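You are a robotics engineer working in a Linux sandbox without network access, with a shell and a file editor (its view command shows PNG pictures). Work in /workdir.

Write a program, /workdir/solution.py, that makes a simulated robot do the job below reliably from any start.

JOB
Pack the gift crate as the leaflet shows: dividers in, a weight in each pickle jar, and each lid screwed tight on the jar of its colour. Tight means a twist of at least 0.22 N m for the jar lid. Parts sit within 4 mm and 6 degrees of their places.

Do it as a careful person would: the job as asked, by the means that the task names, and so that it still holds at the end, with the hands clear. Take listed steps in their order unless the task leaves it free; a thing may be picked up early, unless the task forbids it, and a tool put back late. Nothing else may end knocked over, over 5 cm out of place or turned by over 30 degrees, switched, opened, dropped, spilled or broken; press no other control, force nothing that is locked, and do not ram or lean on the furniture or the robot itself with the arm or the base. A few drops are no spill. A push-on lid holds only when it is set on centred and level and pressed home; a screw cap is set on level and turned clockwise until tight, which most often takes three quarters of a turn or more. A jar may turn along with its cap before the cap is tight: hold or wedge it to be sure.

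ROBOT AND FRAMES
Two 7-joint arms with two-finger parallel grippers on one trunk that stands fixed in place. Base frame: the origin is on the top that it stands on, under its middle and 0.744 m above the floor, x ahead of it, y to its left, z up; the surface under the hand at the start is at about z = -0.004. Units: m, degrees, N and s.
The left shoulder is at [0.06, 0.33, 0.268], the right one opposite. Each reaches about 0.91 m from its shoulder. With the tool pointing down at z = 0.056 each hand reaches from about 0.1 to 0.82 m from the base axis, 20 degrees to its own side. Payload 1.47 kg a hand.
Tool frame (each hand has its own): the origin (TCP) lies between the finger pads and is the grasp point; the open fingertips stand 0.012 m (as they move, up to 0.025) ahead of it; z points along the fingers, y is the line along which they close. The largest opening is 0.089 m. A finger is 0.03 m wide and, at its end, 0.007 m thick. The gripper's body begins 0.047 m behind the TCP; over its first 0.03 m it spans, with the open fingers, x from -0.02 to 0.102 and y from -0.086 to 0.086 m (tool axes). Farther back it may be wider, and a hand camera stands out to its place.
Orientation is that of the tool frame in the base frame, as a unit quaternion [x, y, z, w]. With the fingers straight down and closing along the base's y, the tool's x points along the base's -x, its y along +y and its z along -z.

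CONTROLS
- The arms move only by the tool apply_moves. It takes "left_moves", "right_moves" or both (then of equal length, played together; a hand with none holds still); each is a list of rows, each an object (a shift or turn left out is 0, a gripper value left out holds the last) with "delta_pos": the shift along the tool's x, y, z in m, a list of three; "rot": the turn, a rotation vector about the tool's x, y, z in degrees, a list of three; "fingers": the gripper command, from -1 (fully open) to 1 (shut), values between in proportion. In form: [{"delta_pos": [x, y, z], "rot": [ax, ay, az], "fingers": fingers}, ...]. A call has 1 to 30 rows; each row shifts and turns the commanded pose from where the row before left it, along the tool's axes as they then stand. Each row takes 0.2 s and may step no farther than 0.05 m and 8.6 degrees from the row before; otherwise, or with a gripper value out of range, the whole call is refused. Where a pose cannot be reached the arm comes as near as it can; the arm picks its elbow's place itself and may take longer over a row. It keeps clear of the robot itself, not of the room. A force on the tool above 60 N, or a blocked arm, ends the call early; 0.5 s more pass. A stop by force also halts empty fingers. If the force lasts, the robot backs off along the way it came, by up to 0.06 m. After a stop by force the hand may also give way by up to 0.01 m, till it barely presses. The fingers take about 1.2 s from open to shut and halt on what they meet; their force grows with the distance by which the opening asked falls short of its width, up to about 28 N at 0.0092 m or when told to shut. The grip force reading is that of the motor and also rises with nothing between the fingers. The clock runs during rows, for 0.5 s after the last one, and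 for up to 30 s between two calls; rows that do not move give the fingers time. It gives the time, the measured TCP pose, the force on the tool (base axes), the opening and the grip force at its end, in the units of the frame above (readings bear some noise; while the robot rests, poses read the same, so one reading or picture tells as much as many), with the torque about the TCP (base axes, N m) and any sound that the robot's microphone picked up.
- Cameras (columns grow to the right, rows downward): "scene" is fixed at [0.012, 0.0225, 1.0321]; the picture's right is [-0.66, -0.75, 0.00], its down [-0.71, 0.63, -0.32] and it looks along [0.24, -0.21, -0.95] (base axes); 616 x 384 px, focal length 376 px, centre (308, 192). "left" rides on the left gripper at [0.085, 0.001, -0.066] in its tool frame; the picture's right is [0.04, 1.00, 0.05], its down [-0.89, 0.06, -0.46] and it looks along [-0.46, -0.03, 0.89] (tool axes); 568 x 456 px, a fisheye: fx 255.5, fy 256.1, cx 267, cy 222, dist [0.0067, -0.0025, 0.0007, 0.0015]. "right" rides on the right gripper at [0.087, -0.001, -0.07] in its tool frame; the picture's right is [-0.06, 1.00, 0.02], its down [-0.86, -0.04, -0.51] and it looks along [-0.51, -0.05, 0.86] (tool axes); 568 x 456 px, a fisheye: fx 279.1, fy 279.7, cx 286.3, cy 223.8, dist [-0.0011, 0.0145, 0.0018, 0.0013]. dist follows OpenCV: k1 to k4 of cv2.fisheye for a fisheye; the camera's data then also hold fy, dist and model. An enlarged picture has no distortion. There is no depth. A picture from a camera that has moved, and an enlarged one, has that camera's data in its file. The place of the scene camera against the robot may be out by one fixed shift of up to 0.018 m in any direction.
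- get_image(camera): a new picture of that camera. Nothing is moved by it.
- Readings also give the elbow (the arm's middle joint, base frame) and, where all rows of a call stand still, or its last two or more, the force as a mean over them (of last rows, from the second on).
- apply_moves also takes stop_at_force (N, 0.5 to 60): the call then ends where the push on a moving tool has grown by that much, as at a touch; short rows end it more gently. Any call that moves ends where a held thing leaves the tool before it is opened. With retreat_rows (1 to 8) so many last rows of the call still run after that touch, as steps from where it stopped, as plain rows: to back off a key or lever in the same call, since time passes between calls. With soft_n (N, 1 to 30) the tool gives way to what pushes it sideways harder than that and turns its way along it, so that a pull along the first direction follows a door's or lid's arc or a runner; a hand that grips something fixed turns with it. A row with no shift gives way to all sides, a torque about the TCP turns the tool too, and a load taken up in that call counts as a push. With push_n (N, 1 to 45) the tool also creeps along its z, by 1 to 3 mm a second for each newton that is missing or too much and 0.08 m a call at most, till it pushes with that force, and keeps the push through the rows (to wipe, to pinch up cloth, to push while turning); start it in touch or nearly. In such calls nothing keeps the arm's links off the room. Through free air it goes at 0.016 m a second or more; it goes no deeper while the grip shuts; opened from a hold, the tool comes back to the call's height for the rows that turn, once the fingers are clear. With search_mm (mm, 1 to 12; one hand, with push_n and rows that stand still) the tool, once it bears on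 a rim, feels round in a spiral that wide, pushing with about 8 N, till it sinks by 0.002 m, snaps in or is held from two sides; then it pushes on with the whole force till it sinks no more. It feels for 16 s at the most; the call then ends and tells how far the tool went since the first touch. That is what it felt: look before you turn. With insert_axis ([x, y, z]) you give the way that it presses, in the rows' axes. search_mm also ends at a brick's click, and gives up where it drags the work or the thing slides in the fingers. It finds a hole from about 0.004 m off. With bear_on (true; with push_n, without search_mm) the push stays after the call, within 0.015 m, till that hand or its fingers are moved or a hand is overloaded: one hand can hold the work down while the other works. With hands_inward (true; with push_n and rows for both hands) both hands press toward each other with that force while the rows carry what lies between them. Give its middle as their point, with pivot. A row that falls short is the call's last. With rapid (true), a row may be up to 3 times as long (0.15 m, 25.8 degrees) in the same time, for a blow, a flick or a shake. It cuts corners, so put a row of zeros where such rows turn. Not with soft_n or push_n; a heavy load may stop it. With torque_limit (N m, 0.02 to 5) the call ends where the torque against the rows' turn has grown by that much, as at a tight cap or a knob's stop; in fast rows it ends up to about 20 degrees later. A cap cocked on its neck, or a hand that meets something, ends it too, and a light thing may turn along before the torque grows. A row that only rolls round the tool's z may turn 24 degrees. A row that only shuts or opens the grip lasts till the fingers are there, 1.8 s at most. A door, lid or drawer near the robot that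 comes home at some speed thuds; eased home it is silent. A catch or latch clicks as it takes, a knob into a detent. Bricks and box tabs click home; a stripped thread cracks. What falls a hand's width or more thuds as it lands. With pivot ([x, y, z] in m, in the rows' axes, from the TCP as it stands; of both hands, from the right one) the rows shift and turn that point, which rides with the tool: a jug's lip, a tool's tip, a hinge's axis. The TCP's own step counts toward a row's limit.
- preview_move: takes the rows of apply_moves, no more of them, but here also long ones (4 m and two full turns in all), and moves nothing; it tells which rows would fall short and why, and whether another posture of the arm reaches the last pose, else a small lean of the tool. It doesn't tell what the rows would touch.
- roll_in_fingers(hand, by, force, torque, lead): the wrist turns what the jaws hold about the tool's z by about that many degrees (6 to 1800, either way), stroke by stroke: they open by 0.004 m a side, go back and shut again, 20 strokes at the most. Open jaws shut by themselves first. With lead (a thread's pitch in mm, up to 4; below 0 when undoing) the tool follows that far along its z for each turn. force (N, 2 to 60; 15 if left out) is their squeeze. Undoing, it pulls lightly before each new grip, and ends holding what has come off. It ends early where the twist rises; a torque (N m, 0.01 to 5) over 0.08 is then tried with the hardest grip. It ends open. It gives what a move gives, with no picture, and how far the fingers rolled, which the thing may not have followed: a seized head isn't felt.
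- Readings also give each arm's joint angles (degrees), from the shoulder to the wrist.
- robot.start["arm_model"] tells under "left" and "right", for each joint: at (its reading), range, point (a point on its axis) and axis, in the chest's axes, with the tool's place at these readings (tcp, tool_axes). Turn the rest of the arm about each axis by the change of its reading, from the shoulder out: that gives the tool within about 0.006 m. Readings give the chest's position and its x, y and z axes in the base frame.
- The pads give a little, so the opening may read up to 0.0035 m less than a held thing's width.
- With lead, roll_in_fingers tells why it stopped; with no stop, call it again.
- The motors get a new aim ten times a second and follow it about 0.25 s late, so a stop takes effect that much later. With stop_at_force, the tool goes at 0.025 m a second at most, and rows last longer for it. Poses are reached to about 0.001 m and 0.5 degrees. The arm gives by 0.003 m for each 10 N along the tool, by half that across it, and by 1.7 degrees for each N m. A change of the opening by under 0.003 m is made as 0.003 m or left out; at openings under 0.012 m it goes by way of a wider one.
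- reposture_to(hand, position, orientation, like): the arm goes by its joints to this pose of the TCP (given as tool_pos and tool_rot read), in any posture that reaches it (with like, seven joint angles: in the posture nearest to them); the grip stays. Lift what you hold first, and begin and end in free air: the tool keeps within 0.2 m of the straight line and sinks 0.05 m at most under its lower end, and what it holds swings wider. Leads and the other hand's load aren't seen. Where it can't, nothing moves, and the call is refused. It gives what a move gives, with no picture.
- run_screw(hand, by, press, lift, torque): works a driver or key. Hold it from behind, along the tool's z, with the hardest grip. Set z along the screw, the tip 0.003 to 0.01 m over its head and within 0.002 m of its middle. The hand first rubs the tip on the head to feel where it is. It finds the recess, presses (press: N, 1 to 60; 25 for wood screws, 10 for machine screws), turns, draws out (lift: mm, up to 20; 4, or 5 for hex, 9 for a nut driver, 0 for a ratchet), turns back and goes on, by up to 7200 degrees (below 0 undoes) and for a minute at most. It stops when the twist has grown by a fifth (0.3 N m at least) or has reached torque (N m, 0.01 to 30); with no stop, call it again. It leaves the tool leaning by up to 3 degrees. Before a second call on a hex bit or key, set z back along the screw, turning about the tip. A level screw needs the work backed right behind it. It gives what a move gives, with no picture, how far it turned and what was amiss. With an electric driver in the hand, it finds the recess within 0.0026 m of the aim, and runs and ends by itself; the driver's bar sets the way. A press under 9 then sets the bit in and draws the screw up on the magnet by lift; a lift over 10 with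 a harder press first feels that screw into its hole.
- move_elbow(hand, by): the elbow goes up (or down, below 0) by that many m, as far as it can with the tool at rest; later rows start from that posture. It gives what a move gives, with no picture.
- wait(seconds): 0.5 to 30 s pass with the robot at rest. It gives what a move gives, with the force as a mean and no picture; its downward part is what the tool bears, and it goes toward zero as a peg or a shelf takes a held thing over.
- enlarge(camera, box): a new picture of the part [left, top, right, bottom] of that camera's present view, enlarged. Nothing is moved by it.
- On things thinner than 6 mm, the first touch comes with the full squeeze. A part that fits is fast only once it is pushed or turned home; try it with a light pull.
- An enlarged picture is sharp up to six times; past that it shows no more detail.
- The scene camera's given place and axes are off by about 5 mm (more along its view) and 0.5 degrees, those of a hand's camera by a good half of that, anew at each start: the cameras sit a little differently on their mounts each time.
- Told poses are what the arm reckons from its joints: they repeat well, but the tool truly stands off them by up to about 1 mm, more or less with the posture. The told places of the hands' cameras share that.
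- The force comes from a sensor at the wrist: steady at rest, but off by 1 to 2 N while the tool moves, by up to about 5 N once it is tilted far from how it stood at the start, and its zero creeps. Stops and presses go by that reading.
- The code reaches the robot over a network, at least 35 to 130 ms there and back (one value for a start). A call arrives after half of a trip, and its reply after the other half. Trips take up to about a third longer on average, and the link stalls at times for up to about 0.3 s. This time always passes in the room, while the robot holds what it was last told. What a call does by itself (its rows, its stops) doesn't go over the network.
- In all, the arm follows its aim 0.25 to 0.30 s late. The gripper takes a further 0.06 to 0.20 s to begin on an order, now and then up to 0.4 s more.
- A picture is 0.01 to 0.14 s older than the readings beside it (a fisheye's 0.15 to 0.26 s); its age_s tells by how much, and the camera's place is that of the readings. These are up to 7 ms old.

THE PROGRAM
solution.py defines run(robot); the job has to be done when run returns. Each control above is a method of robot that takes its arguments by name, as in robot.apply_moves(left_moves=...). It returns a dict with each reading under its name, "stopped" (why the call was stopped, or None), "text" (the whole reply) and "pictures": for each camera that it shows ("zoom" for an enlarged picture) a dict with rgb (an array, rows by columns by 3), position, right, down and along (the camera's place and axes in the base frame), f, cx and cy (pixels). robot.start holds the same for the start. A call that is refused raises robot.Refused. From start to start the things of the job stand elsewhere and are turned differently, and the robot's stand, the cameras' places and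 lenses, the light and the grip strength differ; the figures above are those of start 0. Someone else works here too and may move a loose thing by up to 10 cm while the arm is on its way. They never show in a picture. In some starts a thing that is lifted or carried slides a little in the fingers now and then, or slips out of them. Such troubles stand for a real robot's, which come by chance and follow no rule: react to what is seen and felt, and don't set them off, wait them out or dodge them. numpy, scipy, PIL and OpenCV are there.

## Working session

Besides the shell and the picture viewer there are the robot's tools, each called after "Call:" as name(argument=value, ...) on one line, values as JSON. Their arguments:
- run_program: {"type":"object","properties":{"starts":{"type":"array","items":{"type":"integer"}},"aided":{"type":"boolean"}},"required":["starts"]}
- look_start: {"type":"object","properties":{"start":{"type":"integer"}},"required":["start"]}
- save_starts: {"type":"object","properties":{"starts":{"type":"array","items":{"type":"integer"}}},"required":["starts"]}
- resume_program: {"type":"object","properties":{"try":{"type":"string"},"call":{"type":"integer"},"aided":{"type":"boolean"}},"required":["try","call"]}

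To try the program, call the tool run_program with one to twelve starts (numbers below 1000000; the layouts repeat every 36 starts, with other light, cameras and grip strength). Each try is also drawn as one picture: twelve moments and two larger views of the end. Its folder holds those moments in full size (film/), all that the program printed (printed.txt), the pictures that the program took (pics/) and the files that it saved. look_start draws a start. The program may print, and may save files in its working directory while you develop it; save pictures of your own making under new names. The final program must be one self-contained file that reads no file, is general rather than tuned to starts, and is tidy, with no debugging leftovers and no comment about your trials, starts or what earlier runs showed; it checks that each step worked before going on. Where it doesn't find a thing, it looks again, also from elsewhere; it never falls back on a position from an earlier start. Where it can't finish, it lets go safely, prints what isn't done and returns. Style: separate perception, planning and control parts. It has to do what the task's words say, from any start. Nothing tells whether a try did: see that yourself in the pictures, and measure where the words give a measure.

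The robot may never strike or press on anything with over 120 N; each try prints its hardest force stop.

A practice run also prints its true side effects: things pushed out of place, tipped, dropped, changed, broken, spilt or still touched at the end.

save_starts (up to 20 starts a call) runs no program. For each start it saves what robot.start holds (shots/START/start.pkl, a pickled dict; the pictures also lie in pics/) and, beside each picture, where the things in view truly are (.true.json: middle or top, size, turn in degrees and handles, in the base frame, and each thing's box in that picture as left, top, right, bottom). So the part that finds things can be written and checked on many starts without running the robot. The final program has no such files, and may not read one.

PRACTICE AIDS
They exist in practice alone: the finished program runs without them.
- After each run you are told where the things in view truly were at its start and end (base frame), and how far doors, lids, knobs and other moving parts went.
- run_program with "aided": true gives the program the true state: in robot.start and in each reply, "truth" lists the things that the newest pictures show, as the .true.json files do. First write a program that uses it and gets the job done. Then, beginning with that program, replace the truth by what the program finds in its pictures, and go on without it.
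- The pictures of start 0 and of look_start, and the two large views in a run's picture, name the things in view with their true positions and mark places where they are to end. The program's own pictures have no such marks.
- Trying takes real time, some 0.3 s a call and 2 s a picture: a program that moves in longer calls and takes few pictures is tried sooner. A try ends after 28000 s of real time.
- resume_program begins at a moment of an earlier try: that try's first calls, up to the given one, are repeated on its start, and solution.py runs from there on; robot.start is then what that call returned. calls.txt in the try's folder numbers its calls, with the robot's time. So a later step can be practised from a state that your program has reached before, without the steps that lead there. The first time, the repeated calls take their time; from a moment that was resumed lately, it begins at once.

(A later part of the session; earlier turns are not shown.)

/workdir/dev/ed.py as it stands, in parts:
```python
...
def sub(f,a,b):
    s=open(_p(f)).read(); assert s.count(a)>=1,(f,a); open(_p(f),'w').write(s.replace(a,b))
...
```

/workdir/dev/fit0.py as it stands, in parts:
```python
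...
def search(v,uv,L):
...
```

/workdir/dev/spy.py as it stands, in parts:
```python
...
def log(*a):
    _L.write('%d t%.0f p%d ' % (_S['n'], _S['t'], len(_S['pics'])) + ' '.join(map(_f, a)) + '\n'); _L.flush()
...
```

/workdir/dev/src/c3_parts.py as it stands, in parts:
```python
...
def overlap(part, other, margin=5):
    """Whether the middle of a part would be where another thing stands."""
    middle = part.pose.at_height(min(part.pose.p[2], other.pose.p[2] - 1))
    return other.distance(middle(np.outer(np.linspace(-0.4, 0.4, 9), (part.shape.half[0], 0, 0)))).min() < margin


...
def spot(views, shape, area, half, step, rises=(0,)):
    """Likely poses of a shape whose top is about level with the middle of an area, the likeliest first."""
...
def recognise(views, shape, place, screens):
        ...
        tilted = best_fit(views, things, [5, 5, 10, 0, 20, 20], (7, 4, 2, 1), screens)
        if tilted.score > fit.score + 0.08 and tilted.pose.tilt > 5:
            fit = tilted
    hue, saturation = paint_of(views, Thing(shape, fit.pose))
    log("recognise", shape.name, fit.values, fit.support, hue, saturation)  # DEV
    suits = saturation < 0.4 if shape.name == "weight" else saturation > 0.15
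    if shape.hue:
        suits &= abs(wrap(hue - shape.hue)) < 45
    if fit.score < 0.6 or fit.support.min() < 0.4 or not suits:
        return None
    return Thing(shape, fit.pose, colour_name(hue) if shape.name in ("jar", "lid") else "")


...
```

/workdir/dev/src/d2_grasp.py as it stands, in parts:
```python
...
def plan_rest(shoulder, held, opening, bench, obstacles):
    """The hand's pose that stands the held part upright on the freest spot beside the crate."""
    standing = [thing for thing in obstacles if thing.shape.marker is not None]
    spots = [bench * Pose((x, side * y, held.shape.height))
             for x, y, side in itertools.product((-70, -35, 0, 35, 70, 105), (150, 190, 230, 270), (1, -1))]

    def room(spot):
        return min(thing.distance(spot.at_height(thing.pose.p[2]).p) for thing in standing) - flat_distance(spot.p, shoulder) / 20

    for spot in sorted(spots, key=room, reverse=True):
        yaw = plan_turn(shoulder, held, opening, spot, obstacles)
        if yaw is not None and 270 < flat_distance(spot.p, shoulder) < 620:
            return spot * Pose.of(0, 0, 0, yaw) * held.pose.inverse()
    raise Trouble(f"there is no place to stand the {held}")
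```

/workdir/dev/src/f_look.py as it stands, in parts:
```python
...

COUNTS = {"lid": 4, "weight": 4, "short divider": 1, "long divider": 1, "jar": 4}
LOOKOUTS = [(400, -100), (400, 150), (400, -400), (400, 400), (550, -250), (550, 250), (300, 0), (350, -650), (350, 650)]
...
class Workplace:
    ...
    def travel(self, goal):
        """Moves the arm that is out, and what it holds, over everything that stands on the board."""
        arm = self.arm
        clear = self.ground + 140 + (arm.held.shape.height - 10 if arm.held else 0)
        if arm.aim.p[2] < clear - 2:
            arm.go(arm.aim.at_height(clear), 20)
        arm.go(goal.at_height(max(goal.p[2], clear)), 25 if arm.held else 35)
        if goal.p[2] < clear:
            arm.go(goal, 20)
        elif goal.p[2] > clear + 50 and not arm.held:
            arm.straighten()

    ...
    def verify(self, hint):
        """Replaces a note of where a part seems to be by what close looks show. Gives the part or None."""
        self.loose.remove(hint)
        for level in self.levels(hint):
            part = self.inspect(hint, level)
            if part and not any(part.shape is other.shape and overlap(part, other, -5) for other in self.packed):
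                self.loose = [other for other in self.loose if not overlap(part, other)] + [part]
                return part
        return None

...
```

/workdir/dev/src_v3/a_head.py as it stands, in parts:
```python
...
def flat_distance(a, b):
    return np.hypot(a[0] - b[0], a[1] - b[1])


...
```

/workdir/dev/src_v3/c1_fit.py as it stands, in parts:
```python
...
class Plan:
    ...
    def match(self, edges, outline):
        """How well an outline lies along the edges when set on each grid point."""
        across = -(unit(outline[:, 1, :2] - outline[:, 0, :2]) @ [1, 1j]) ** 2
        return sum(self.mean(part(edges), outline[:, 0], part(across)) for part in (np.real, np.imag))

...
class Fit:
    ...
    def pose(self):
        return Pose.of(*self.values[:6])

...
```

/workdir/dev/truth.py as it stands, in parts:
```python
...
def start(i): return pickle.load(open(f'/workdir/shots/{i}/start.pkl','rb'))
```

Call:
run_program(starts=[3,4,14,20,28,32], aided=true)

```text
start 3: the program ran to its end; ended at 2322 s after 1474 calls; force stops 0; side effects: jar garlic was dropped, not set down; jar chilli was dropped, not set down; jar mango was dropped, not set down; picture: runs/022_start3/film.png
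truly, at the start (base frame, m): long divider middle [0.467, -0.092, 0.026], turned 92.0 degrees; short divider middle [0.425, -0.094, 0.026], turned 92.0 degrees; lime pickle jar middle [0.26, -0.252, 0.045], turned -80.0 degrees; pickle weight middle [0.217, 0.0, 0.012], turned -83.0 degrees; chilli pickle jar middle [0.352, -0.266, 0.045], turned -128.0 degrees; pickle weight middle [0.254, -0.306, 0.012], turned -158.0 degrees; mango pickle jar middle [0.188, 0.084, 0.045], turned -103.0 degrees; pickle weight middle [0.349, 0.195, 0.012], turned -156.0 degrees; garlic pickle jar middle [0.297, 0.02, 0.045], turned 29.0 degrees; pickle weight middle [0.274, -0.417, 0.012], turned 109.0 degrees; jar lid middle [0.34, 0.255, 0.01], turned 127.0 degrees; jar lid middle [0.452, 0.159, 0.01], turned -157.0 degrees; jar lid middle [0.41, -0.329, 0.01], turned -75.0 degrees; jar lid middle [0.475, -0.425, 0.01], turned -164.0 degrees; pickle crate leaflet middle [0.6, -0.086, 0.123], turned -88.0 degrees; gift crate middle [0.314, -0.098, 0.025], turned -88.0 degrees
truly, at the end (base frame, m): long divider middle [0.447, -0.093, 0.025], turned 92.0 degrees; short divider middle [0.423, -0.094, 0.026], turned 92.0 degrees; lime pickle jar middle [0.288, -0.088, 0.034], turned -40.0 degrees; pickle weight middle [0.217, 0.0, 0.012], turned -83.0 degrees; chilli pickle jar middle [0.228, -0.223, 0.028], turned -7.0 degrees; pickle weight middle [0.321, -0.249, 0.012], turned -144.0 degrees; mango pickle jar middle [0.268, 0.129, 0.045], turned -89.0 degrees; pickle weight middle [0.349, 0.195, 0.012], turned -156.0 degrees; garlic pickle jar middle [0.338, -0.124, 0.05], turned -20.0 degrees; pickle weight middle [0.338, -0.123, 0.081], turned 103.0 degrees; jar lid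 middle [0.34, 0.255, 0.01], turned 127.0 degrees; jar lid middle [0.452, 0.159, 0.01], turned -157.0 degrees; jar lid middle [0.41, -0.329, 0.01], turned -75.0 degrees; jar lid middle [0.338, -0.124, 0.088], turned -171.0 degrees; striped towel middle [0.299, -0.634, 0.013], its own corners [[0.291, -0.577, -0.007], [0.2, -0.718, -0.006], [0.409, -0.707, -0.006], [0.261, -0.57, 0.04]], 24% lying open; checked napkin middle [0.25, 0.497, 0.005], its own corners [[0.291, 0.553, -0.009], [0.332, 0.454, 0.018], [0.249, 0.341, -0.009], [0.14, 0.586, -0.008]], 39% lying open
The crate is packed and all lids are tight.

start 4: the program ran to its end; ended at 2460 s after 1584 calls; force stops 0; side effects: jar chilli was dropped, not set down; picture: runs/022_start4/film.png
truly, at the start (base frame, m): long divider middle [0.421, -0.056, 0.029], turned -95.0 degrees; short divider middle [0.444, -0.075, 0.029], turned -91.0 degrees; garlic pickle jar middle [0.308, 0.163, 0.047], turned 153.0 degrees; pickle weight middle [0.215, 0.116, 0.016], turned 137.0 degrees; mango pickle jar middle [0.401, 0.052, 0.047], turned 55.0 degrees; pickle weight middle [0.232, -0.222, 0.016], turned 147.0 degrees; chilli pickle jar middle [0.197, -0.172, 0.047], turned 163.0 degrees; pickle weight middle [0.328, 0.347, 0.004], turned -149.0 degrees; lime pickle jar middle [0.391, -0.205, 0.047], turned 68.0 degrees; pickle weight middle [0.24, -0.368, 0.016], turned -92.0 degrees; jar lid middle [0.456, 0.314, 0.013], turned 79.0 degrees; jar lid middle [0.452, -0.358, 0.013], turned -118.0 degrees; jar lid middle [0.464, 0.206, 0.013], turned 114.0 degrees; jar lid middle [0.31, -0.393, 0.013], turned 161.0 degrees; gift crate middle [0.31, -0.046, 0.028], turned -95.0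 degrees; pickle crate board middle [0.32, -0.047, 0.007], turned -95.0 degrees
truly, at the end (base frame, m): long divider middle [0.372, -0.085, 0.059], turned -67.0 degrees; short divider middle [0.327, -0.279, 0.029], turned 175.0 degrees; garlic pickle jar middle [0.33, 0.182, 0.047], turned 88.0 degrees; pickle weight middle [0.215, 0.116, 0.016], turned 137.0 degrees; mango pickle jar middle [0.313, -0.054, 0.037], turned -13.0 degrees; pickle weight middle [0.232, -0.222, 0.016], turned 147.0 degrees; chilli pickle jar middle [0.156, -0.003, 0.031], turned -87.0 degrees; pickle weight middle [0.328, 0.347, 0.004], turned -149.0 degrees; lime pickle jar middle [0.427, 0.095, 0.047], turned 171.0 degrees; pickle weight middle [0.24, -0.368, 0.016], turned -92.0 degrees; jar lid middle [0.456, 0.314, 0.013], turned 79.0 degrees; jar lid middle [0.452, -0.358, 0.013], turned -118.0 degrees; jar lid middle [0.464, 0.206, 0.013], turned 114.0 degrees; jar lid middle [0.31, -0.393, 0.013], turned 161.0 degrees; striped towel middle [0.225, -0.576, 0.016], its own corners [[0.225, -0.518, -0.003], [0.117, -0.646, -0.003], [0.325, -0.663, -0.003], [0.196, -0.508, 0.044]], 24% lying open; checked napkin middle [0.325, 0.552, 0.008], its own corners [[0.373, 0.602, -0.005], [0.401, 0.499, 0.021], [0.304, 0.398, -0.005], [0.227, 0.655, -0.005]], 39% lying open
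The crate is packed and all lids are tight.

start 14: the program ran to its end; ended at 3305 s after 2138 calls; force stops 0; side effects: jar lime lid was dropped, not set down; picture: runs/022_start14/film.png
truly, at the start (base frame, m): long divider middle [0.48, 0.043, 0.031], turned 97.0 degrees; short divider middle [0.452, 0.036, 0.031], turned 97.0 degrees; lime pickle jar middle [0.245, -0.161, 0.049], turned -5.0 degrees; pickle weight middle [0.235, 0.243, 0.018], turned 174.0 degrees; chilli pickle jar middle [0.308, 0.205, 0.049], turned -101.0 degrees; pickle weight middle [0.295, -0.08, 0.018], turned 74.0 degrees; garlic pickle jar middle [0.383, -0.172, 0.049], turned 126.0 degrees; pickle weight middle [0.329, 0.379, 0.018], turned 35.0 degrees; mango pickle jar middle [0.265, 0.139, 0.049], turned -2.0 degrees; pickle weight middle [0.275, -0.301, 0.018], turned -177.0 degrees; jar lid middle [0.492, -0.315, 0.016], turned 75.0 degrees; jar lid middle [0.453, -0.248, 0.016], turned -88.0 degrees; jar lid middle [0.317, 0.274, 0.016], turned 12.0 degrees; jar lid middle [0.454, 0.37, 0.016], turned -43.0 degrees; pickle crate leaflet middle [0.615, 0.097, 0.13], turned -84.0 degrees; gift crate middle [0.331, 0.025, 0.03], turned -83.0 degrees
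truly, at the end (base frame, m): long divider middle [0.333, 0.02, 0.036], turned 147.0 degrees; short divider middle [0.416, 0.186, 0.031], turned -173.0 degrees; lime pickle jar middle [0.358, 0.057, 0.054], turned 8.0 degrees; pickle weight middle [0.235, 0.243, 0.018], turned 174.0 degrees; chilli pickle jar middle [0.19, 0.087, 0.033], turned -19.0 degrees; pickle weight middle [0.358, 0.056, 0.083], turned -5.0 degrees; garlic pickle jar middle [0.324, -0.208, 0.049], turned 99.0 degrees; pickle weight middle [0.329, 0.379, 0.018], turned 35.0 degrees; mango pickle jar middle [0.454, -0.112, 0.049], turned 9.0 degrees; pickle weight middle [0.278, 0.168, 0.018], turned -61.0 degrees; jar lid middle [0.31, 0.056, 0.037], turned 152.0 degrees; jar lid middle [0.453, -0.248, 0.016], turned -88.0 degrees; jar lid middle [0.317, 0.274, 0.016], turned 12.0 degrees; jar lid middle [0.454, 0.37, 0.016], turned -43.0 degrees; checked napkin middle [0.219, 0.613, 0.011], its own corners [[0.256, 0.672, -0.002], [0.305, 0.577, 0.024], [0.231, 0.458, -0.002], [0.103, 0.693, -0.002]], 39% lying open; striped towel middle [0.36, -0.51, 0.02], its own corners [[0.347, -0.455, 0.0], [0.268, -0.602, 0.0], [0.475, -0.575, 0.0], [0.316, -0.45, 0.047]], 24% lying open
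The crate is packed and all lids are tight.

start 20: the program ran to its end; ended at 2951 s after 1821 calls; force stops 0; side effects: none; picture: runs/022_start20/film.png
truly, at the start (base frame, m): long divider middle [0.424, -0.002, 0.024], turned 93.0 degrees; short divider middle [0.452, -0.01, 0.024], turned 90.0 degrees; chilli pickle jar middle [0.416, -0.226, 0.042], turned -30.0 degrees; pickle weight middle [0.284, 0.197, 0.011], turned 54.0 degrees; garlic pickle jar middle [0.289, -0.14, 0.042], turned 92.0 degrees; pickle weight middle [0.3, -0.232, 0.011], turned 19.0 degrees; mango pickle jar middle [0.211, 0.167, 0.042], turned -168.0 degrees; pickle weight middle [0.302, 0.258, 0.011], turned 104.0 degrees; lime pickle jar middle [0.359, 0.175, 0.042], turned -159.0 degrees; pickle weight middle [0.237, -0.248, 0.011], turned -90.0 degrees; jar lid middle [0.392, -0.298, 0.009], turned 154.0 degrees; jar lid middle [0.276, 0.36, 0.009], turned -47.0 degrees; jar lid middle [0.496, -0.263, 0.009], turned 6.0 degrees; jar lid middle [0.418, 0.34, 0.009], turned 77.0 degrees; gift crate middle [0.315, -0.007, 0.023], turned -87.0 degrees; pickle crate leaflet middle [0.602, 0.008, 0.123], turned -87.0 degrees
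truly, at the end (base frame, m): long divider middle [0.424, -0.004, 0.017], turned 92.0 degrees; short divider middle [0.454, -0.01, 0.015], turned 93.0 degrees; chilli pickle jar middle [0.344, 0.022, 0.047], turned -23.0 degrees; pickle weight middle [0.295, 0.036, 0.076], turned 167.0 degrees; garlic pickle jar middle [0.276, -0.01, 0.047], turned 67.0 degrees; pickle weight middle [0.275, -0.01, 0.076], turned 74.0 degrees; mango pickle jar middle [0.295, 0.036, 0.047], turned 157.0 degrees; lime pickle jar middle [0.325, -0.03, 0.047], turned 55.0 degrees; pickle weight middle [0.325, -0.03, 0.076], turned -97.0 degrees; jar lid middle [0.344, 0.022, 0.084], turned -166.0 degrees; jar lid middle [0.232, 0.258, 0.009], turned -96.0 degrees; jar lid middle [0.4, -0.273, 0.009], turned 66.0 degrees; jar lid middle [0.325, -0.03, 0.084], turned 25.0 degrees; striped towel middle [0.302, -0.542, 0.013], its own corners [[0.293, -0.486, -0.007], [0.203, -0.627, -0.007], [0.412, -0.615, -0.007], [0.263, -0.479, 0.04]], 24% lying open; checked napkin middle [0.249, 0.589, 0.004], its own corners [[0.291, 0.645, -0.009], [0.332, 0.546, 0.017], [0.249, 0.433, -0.009], [0.139, 0.678, -0.009]], 39% lying open
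The crate is packed and all lids are tight.

start 28: the program ran to its end; ended at 2800 s after 1861 calls; force stops 0; side effects: none; picture: runs/022_start28/film.png
truly, at the start (base frame, m): long divider middle [0.432, 0.102, 0.029], turned 103.0 degrees; short divider middle [0.474, 0.096, 0.029], turned 101.0 degrees; chilli pickle jar middle [0.246, 0.246, 0.048], turned -145.0 degrees; pickle weight middle [0.159, 0.274, 0.015], turned -91.0 degrees; garlic pickle jar middle [0.281, -0.101, 0.048], turned -140.0 degrees; pickle weight middle [0.357, -0.118, 0.015], turned 66.0 degrees; lime pickle jar middle [0.504, -0.016, 0.048], turned 39.0 degrees; pickle weight middle [0.31, 0.326, 0.015], turned 135.0 degrees; mango pickle jar middle [0.426, 0.253, 0.048], turned -61.0 degrees; pickle weight middle [0.328, -0.252, 0.015], turned -50.0 degrees; jar lid middle [0.392, 0.421, 0.013], turned 102.0 degrees; jar lid middle [0.313, 0.397, 0.013], turned -98.0 degrees; jar lid middle [0.553, -0.214, 0.013], turned 110.0 degrees; jar lid middle [0.386, -0.26, 0.013], turned -156.0 degrees; gift crate middle [0.339, 0.085, 0.028], turned -78.0 degrees; pickle crate board middle [0.348, 0.087, 0.006], turned -78.0 degrees
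truly, at the end (base frame, m): long divider middle [0.321, 0.102, 0.035], turned 103.0 degrees; short divider middle [0.484, -0.16, 0.029], turned -169.0 degrees; chilli pickle jar middle [0.343, 0.239, 0.048], turned -169.0 degrees; pickle weight middle [0.159, 0.274, 0.015], turned -91.0 degrees; garlic pickle jar middle [0.445, -0.087, 0.048], turned -166.0 degrees; pickle weight middle [0.357, -0.118, 0.015], turned 66.0 degrees; lime pickle jar middle [0.241, 0.217, 0.048], turned 101.0 degrees; pickle weight middle [0.31, 0.326, 0.015], turned 135.0 degrees; mango pickle jar middle [0.395, 0.332, 0.048], turned -81.0 degrees; pickle weight middle [0.328, -0.251, 0.015], turned -50.0 degrees; jar lid middle [0.392, 0.421, 0.013], turned 102.0 degrees; jar lid middle [0.313, 0.398, 0.013], turned -98.0 degrees; jar lid middle [0.553, -0.213, 0.013], turned 110.0 degrees; jar lid middle [0.386, -0.26, 0.013], turned -156.0 degrees; checked napkin middle [0.181, 0.663, 0.007], its own corners [[0.213, 0.725, -0.006], [0.269, 0.634, 0.02], [0.205, 0.509, -0.006], [0.058, 0.734, -0.006]], 39% lying open; striped towel middle [0.409, -0.446, 0.016], its own corners [[0.392, -0.391, -0.004], [0.325, -0.545, -0.004], [0.53, -0.501, -0.004], [0.361, -0.389, 0.043]], 24% lying open
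The crate is packed and all lids are tight.

start 32: the program ran to its end; ended at 1899 s after 1185 calls; force stops 0; side effects: jar mango was dropped, not set down; picture: runs/022_start32/film.png
truly, at the start (base frame, m): long divider middle [0.461, 0.086, 0.03], turned -101.0 degrees; short divider middle [0.513, 0.082, 0.03], turned -100.0 degrees; mango pickle jar middle [0.487, 0.245, 0.047], turned 13.0 degrees; pickle weight middle [0.335, 0.234, 0.017], turned 19.0 degrees; lime pickle jar middle [0.48, -0.083, 0.047], turned 173.0 degrees; pickle weight middle [0.219, -0.064, 0.017], turned -127.0 degrees; chilli pickle jar middle [0.341, -0.049, 0.047], turned -25.0 degrees; pickle weight middle [0.547, 0.281, 0.017], turned -158.0 degrees; garlic pickle jar middle [0.247, -0.014, 0.047], turned -166.0 degrees; pickle weight middle [0.27, -0.188, 0.017], turned 161.0 degrees; jar lid middle [0.462, -0.168, 0.014], turned -66.0 degrees; jar lid middle [0.463, 0.448, 0.014], turned 154.0 degrees; jar lid middle [0.407, -0.114, 0.014], turned -64.0 degrees; jar lid middle [0.53, 0.4, 0.014], turned 101.0 degrees; gift crate middle [0.371, 0.107, 0.029], turned -100.0 degrees; pickle crate board middle [0.38, 0.106, 0.008], turned -100.0 degrees
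truly, at the end (base frame, m): long divider middle [0.374, 0.107, 0.035], turned -104.0 degrees; short divider middle [0.533, 0.081, 0.013], turned -100.0 degrees; mango pickle jar middle [0.406, 0.122, 0.053], turned -14.0 degrees; pickle weight middle [0.335, 0.234, 0.017], turned 19.0 degrees; lime pickle jar middle [0.342, 0.088, 0.053], turned 162.0 degrees; pickle weight middle [0.274, -0.102, 0.017], turned -132.0 degrees; chilli pickle jar middle [0.354, 0.136, 0.053], turned -19.0 degrees; pickle weight middle [0.547, 0.281, 0.017], turned -158.0 degrees; garlic pickle jar middle [0.158, 0.062, 0.027], turned -132.0 degrees; pickle weight middle [0.34, 0.089, 0.082], turned -152.0 degrees; jar lid middle [0.462, -0.168, 0.014], turned -66.0 degrees; jar lid middle [0.342, 0.088, 0.089], turned 26.0 degrees; jar lid middle [0.354, 0.136, 0.089], turned 16.0 degrees; jar lid middle [0.53, 0.399, 0.014], turned 101.0 degrees; checked napkin middle [0.44, 0.67, 0.01], its own corners [[0.485, 0.709, -0.003], [0.509, 0.617, -0.003], [0.401, 0.592, -0.003], [0.373, 0.777, -0.002]], 33% lying open; striped towel middle [0.257, -0.381, 0.013], its own corners [[0.256, -0.332, -0.001], [0.137, -0.439, -0.001], [0.366, -0.467, -0.001], [0.371, -0.276, -0.001]], 36% lying open
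The crate is packed and all lids are tight.
```

```bash
cd /workdir; python3 - <<'E'
import re,glob
R=[]
for f in glob.glob('runs/022*/log.txt'):
    cur=None; s=re.search(r'start(\d+)',f).group(1)
    for l in open(f):
        m=re.match(r'(\d+) t\d+ p\d+ (FELL|DONE|SKIP) (.*)',l)
        if not m: continue
        if m.group(2)=='FELL': cur=[m.group(3).replace('| phase ','ph').replace('moved','mv').replace('. ',' ').replace('.]',']').replace('  ',' '),s+':'+m.group(1),'']; R.append(cur)
        elif cur: cur[2]=m.group(2); cur=None
for r in sorted(R): print(*r)
E
```

```text
jar ph1 mv 1 z 41 tilt 0 at [-26.0 216.0] 4:588 
jar ph1 mv 1 z 42 tilt 0 at [-0.00 -162.0] 32:603 DONE
jar ph1 mv 1 z 42 tilt 0 at [-114.0 -173.0] 14:595 DONE
jar ph1 mv 1 z 42 tilt 0 at [-95.0 -180.0] 28:1100 SKIP
jar ph1 mv 1 z 42 tilt 0 at [143.0 -167.0] 32:526 DONE
jar ph1 mv 18 z 43 tilt 0 at [-38.0 -116.0] 20:387 DONE
jar ph1 mv 19 z 41 tilt 0 at [-30.0 235.0] 4:617 SKIP
jar ph1 mv 2 z 43 tilt 0 at [91.0 -223.0] 20:310 DONE
jar ph1 mv 3 z 42 tilt 0 at [131.0 135.0] 28:1660 SKIP
jar ph1 mv 3 z 42 tilt 0 at [139.0 -148.0] 28:1323 SKIP
jar ph1 mv 4 z 42 tilt 0 at [-48.0 122.0] 14:1476 SKIP
jar ph2 mv 146 z 48 tilt 0 at [28.0 21.0] 32:687 SKIP
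jar ph2 mv 15 z 42 tilt 0 at [-81.0 172.0] 28:768 SKIP
jar ph2 mv 42 z 42 tilt 0 at [-8.00 118.0] 3:1110 DONE
jar ph2 mv 44 z 31 tilt 90 at [-13.0 -5.00] 4:790 SKIP
jar ph2 mv 46 z 86 tilt 0 at [-34.0 -56.0] 3:337 SKIP
jar ph2 mv 49 z 43 tilt 0 at [18.0 105.0] 20:606 DONE
jar ph2 mv 50 z 25 tilt 90 at [-92.0 -120.0] 3:532 SKIP
jar ph2 mv 61 z 41 tilt 0 at [25.0 -124.0] 4:1120 SKIP
jar ph2 mv 63 z 42 tilt 0 at [28.0 -220.0] 14:994 SKIP
jar ph2 mv 64 z 42 tilt 0 at [-106.0 157.0] 3:685 SKIP
jar ph2 mv 73 z 31 tilt 90 at [-5.00 -3.00] 4:968 SKIP
jar ph2 mv 79 z 42 tilt 0 at [-71.0 159.0] 28:663 
jar ph3 mv 142 z 26 tilt 90 at [-130.0 83.0] 14:830 SKIP
jar ph3 mv 4 z 75 tilt 19 at [24.0 24.0] 32:337 SKIP
jar ph4 mv 4 z 43 tilt 0 at [48.0 179.0] 20:482 DONE
lid ph1 mv 0 z 10 tilt 0 at [59.0 -294.0] 20:1153 DONE
lid ph1 mv 1 z 10 tilt 0 at [-24.0 350.0] 20:1722 DONE
lid ph1 mv 1 z 7 tilt 0 at [152.0 -334.0] 3:1372 DONE
lid ph1 mv 1 z 9 tilt 0 at [83.0 -208.0] 32:1087 DONE
lid ph1 mv 7 z 7 tilt 24 at [279.0 -178.0] 20:1459 SKIP
lid ph2 mv 20 z 30 tilt 90 at [-18.0 35.0] 14:2017 SKIP
lid ph2 mv 40 z 9 tilt 0 at [23.0 183.0] 32:970 DONE
lid ph3 mv 2 z 10 tilt 0 at [39.0 -248.0] 20:1328 SKIP
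long divider ph1 mv 1 z 25 tilt 0 at [93.0 -5.00] 32:143 DONE
long divider ph1 mv 20 z 22 tilt 69 at [133.0 -1.00] 3:151 SKIP
long divider ph2 mv 32 z 59 tilt 33 at [7.00 -34.0] 4:149 SKIP
long divider ph2 mv 52 z 50 tilt 22 at [0.00 13.0] 28:151 SKIP
long divider ph2 mv 60 z 33 tilt 81 at [-19.0 8.00] 14:142 SKIP
long divider ph2 mv 83 z 18 tilt 90 at [108.0 -3.00] 20:140 SKIP
short divider ph1 mv 2 z 23 tilt 0 at [134.0 -14.0] 28:253 SKIP
short divider ph1 mv 21 z 8 tilt 132 at [165.0 2.00] 32:225 SKIP
short divider ph1 mv 7 z 23 tilt 0 at [135.0 -25.0] 4:249 SKIP
short divider ph2 mv 24 z 37 tilt 0 at [115.0 -3.00] 14:247 SKIP
weight ph1 mv 1 z 11 tilt 0 at [-103.0 -314.0] 14:1909 DONE
weight ph1 mv 1 z 12 tilt 0 at [-62.0 189.0] 20:1077 DONE
weight ph1 mv 1 z 9 tilt 0 at [-66.0 -208.0] 3:1267 DONE
weight ph1 mv 3 z 12 tilt 0 at [-37.0 -315.0] 32:792 DONE
weight ph2 mv 19 z 12 tilt 0 at [-35.0 115.0] 20:960 DONE
weight ph2 mv 191 z 12 tilt 0 at [-50.0 -228.0] 32:869 SKIP
weight ph3 mv 183 z 12 tilt 0 at [14.0 218.0] 20:746 
weight ph3 mv 5 z 12 tilt 0 at [29.0 98.0] 20:801 DONE
weight ph3 mv 8 z 12 tilt 0 at [-62.0 191.0] 20:881 DONE
```

```bash
cd /workdir; P='recognise|TROUBLE|SKIP|SLIP|hint w'; dev/lg 022_start32 "$P" 115 860 950 | head -9; echo; dev/lg 022_start20 'recognise|TROUBLE|SKIP|SLIP|hint l' 115 1320 1700 | awk '{k=$3$4$5$6$7; if(c[k]++<1) print}' | head -30; echo; dev/lg 022_start3 'recognise|TROUBLE|SKIP|SLIP' 115 330 420 | head -7
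```

```text
863 p227 TROUBLE the weight slipped out of the fingers
863 p227 SLIP the weight slipped out of the fingers [338.5 77.3 166.5 77.3 -0.04 -0.50]
875 p230 recognise weight [320.8 47.4 33.1 0.00 0.00 0.00 1.00] [0.07 0.12] 37.73 0.24
882 p232 recognise weight [340.3 88.4 94.2 0.00 0.00 0.00 1.00] [0.80 0.48] 56.53 0.02
882 p232 TROUBLE the weight for the red jar does not sit in its place
888 p234 recognise weight [323.1 50.7 13.7 0.00 0.00 0.00 1.00] [0.11 0.08] 32.31 0.31
894 p236 recognise weight [340.3 89.9 114.5 0.00 0.00 0.00 1.00] [0.72 0.53] 99.96 0.03
898 p237 TROUBLE the weight is no longer where it was seen
904 p239 recognise weight [321.2 50.6 7.98 0.00 0.00 0.00 1.00] [0.00 0.02] 31.65 0.32

1322 p324 TROUBLE the purple lid slipped out of the fingers
1322 p324 SLIP the purple lid slipped out of the fingers [256.7 -239.8 53.0 -87.1 -0.01 0.00]
1334 p327 recognise lid [255.2 -238.5 16.3 0.00 0.00 0.00 1.00] [0.99 0.99] 265.85 0.36
1334 p327 TROUBLE the purple lid for the purple jar does not sit in its place
1340 p329 recognise lid [255.0 -238.7 16.4 0.00 0.00 0.00 1.00] [0.99 0.97] 266.89 0.36
1354 p332 TROUBLE the purple lid has to be taken straight from above
1376 p334 recognise lid [232.3 259.8 15.8 0.00 0.00 0.00 1.01] [0.85 0.98] 266.99 0.50
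1409 p339 recognise lid [256.4 -238.2 15.9 0.00 0.00 0.00 1.01] [1.00 0.99] 266.71 0.38
1423 p342 SKIP purple lid for the purple jar the purple lid has to be taken straight from above
1440 p344 recognise lid [496.9 -263.1 16.2 0.00 0.00 0.00 1.00] [0.96 0.85] 45.17 0.86
1456 p347 TROUBLE the yellow lid slipped out of the fingers
1456 p347 SLIP the yellow lid slipped out of the fingers [497.4 -263.6 128.3 -30.0 -0.06 -0.22]
1486 p354 recognise lid [507.7 -262.7 12.6 -0.00 -0.56 24.2 1.00] [0.91 0.93] 43.39 0.80
1486 p354 TROUBLE the yellow lid for the yellow jar does not sit in its place
1492 p356 recognise lid [508.0 -262.4 12.5 0.00 -1.62 25.3 1.00] [0.87 0.92] 43.18 0.80
1513 p361 TROUBLE the yellow jar does not show in its cell
1529 p363 recognise lid [399.2 -273.1 16.0 0.00 0.00 0.00 1.01] [1.00 0.84] 44.03 0.78
1566 p370 recognise lid [400.3 -273.4 15.7 0.00 0.00 0.00 1.01] [1.00 0.92] 44.23 0.80
1603 p377 recognise lid [399.3 -272.9 15.4 0.00 0.00 0.00 1.01] [0.97 0.86] 44.07 0.79
1684 p383 TROUBLE the yellow lid does not go into its place
1684 p383 SKIP yellow lid for the yellow jar the yellow lid does not go into its place

334 p86 TROUBLE the green jar slipped out of the fingers
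334 p86 SLIP the green jar slipped out of the fingers [282.7 -110.5 206.3 3.44 -0.08 -0.24]
356 p93 recognise jar [283.0 -164.2 84.8 9.76 0.00 0.00 1.01] [0.42 0.46] 47.03 0.26
362 p95 recognise jar [283.9 -149.0 127.0 63.5 0.00 0.00 1.01] [0.53 0.53] 93.13 0.25
368 p97 recognise jar [282.3 -150.4 116.3 51.2 0.00 0.00 1.00] [0.55 0.49] 73.76 0.27
368 p97 TROUBLE the green jar does not sit in its place
374 p99 recognise jar [351.7 -265.3 85.7 52.6 0.00 0.00 1.00] [0.90 0.96] 2.22 0.57
```

```bash
cd /workdir/dev; python3 - <<'E'
from ed import *
f='f_look.py'
sub(f,'''            if part and not any(part.shape is other.shape and overlap(part, other, -5) for other in self.packed):''',
'''            if part and not any(part.shape is other.shape and flat_distance(part.pose.p, other.pose.p) < 12
                                for other in self.packed):''')
sub(f,'clear = self.ground + 140 + (arm.held.shape.height - 10 if arm.held else 0)','clear = self.ground + CARRY_HEIGHT + (arm.held.shape.height - arm.held.pose.p[2] if arm.held else 30)')
sub(f,'COUNTS = {','CARRY_HEIGHT = 110.0   # over the board, of the lowest point of a hand or its load\nCOUNTS = {')
f='d2_grasp.py'
sub(f,'''        if yaw is not None and 270 < flat_distance(spot.p, shoulder) < 620:''','''        nearest = min(flat_distance(spot.p, shoulder * (1, side, 1)) for side in (1, -1))
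        if yaw is not None and nearest > 270 and flat_distance(spot.p, shoulder) < 620:''')
sub('c3_parts.py','if fit.score < 0.6 or fit.support.min() < 0.4 or not suits:','if fit.score < (0.72 if shape.hue else 0.6) or fit.support.min() < 0.4 or not suits:')
E
./build.sh
```

```text
1649 ../solution.py
```

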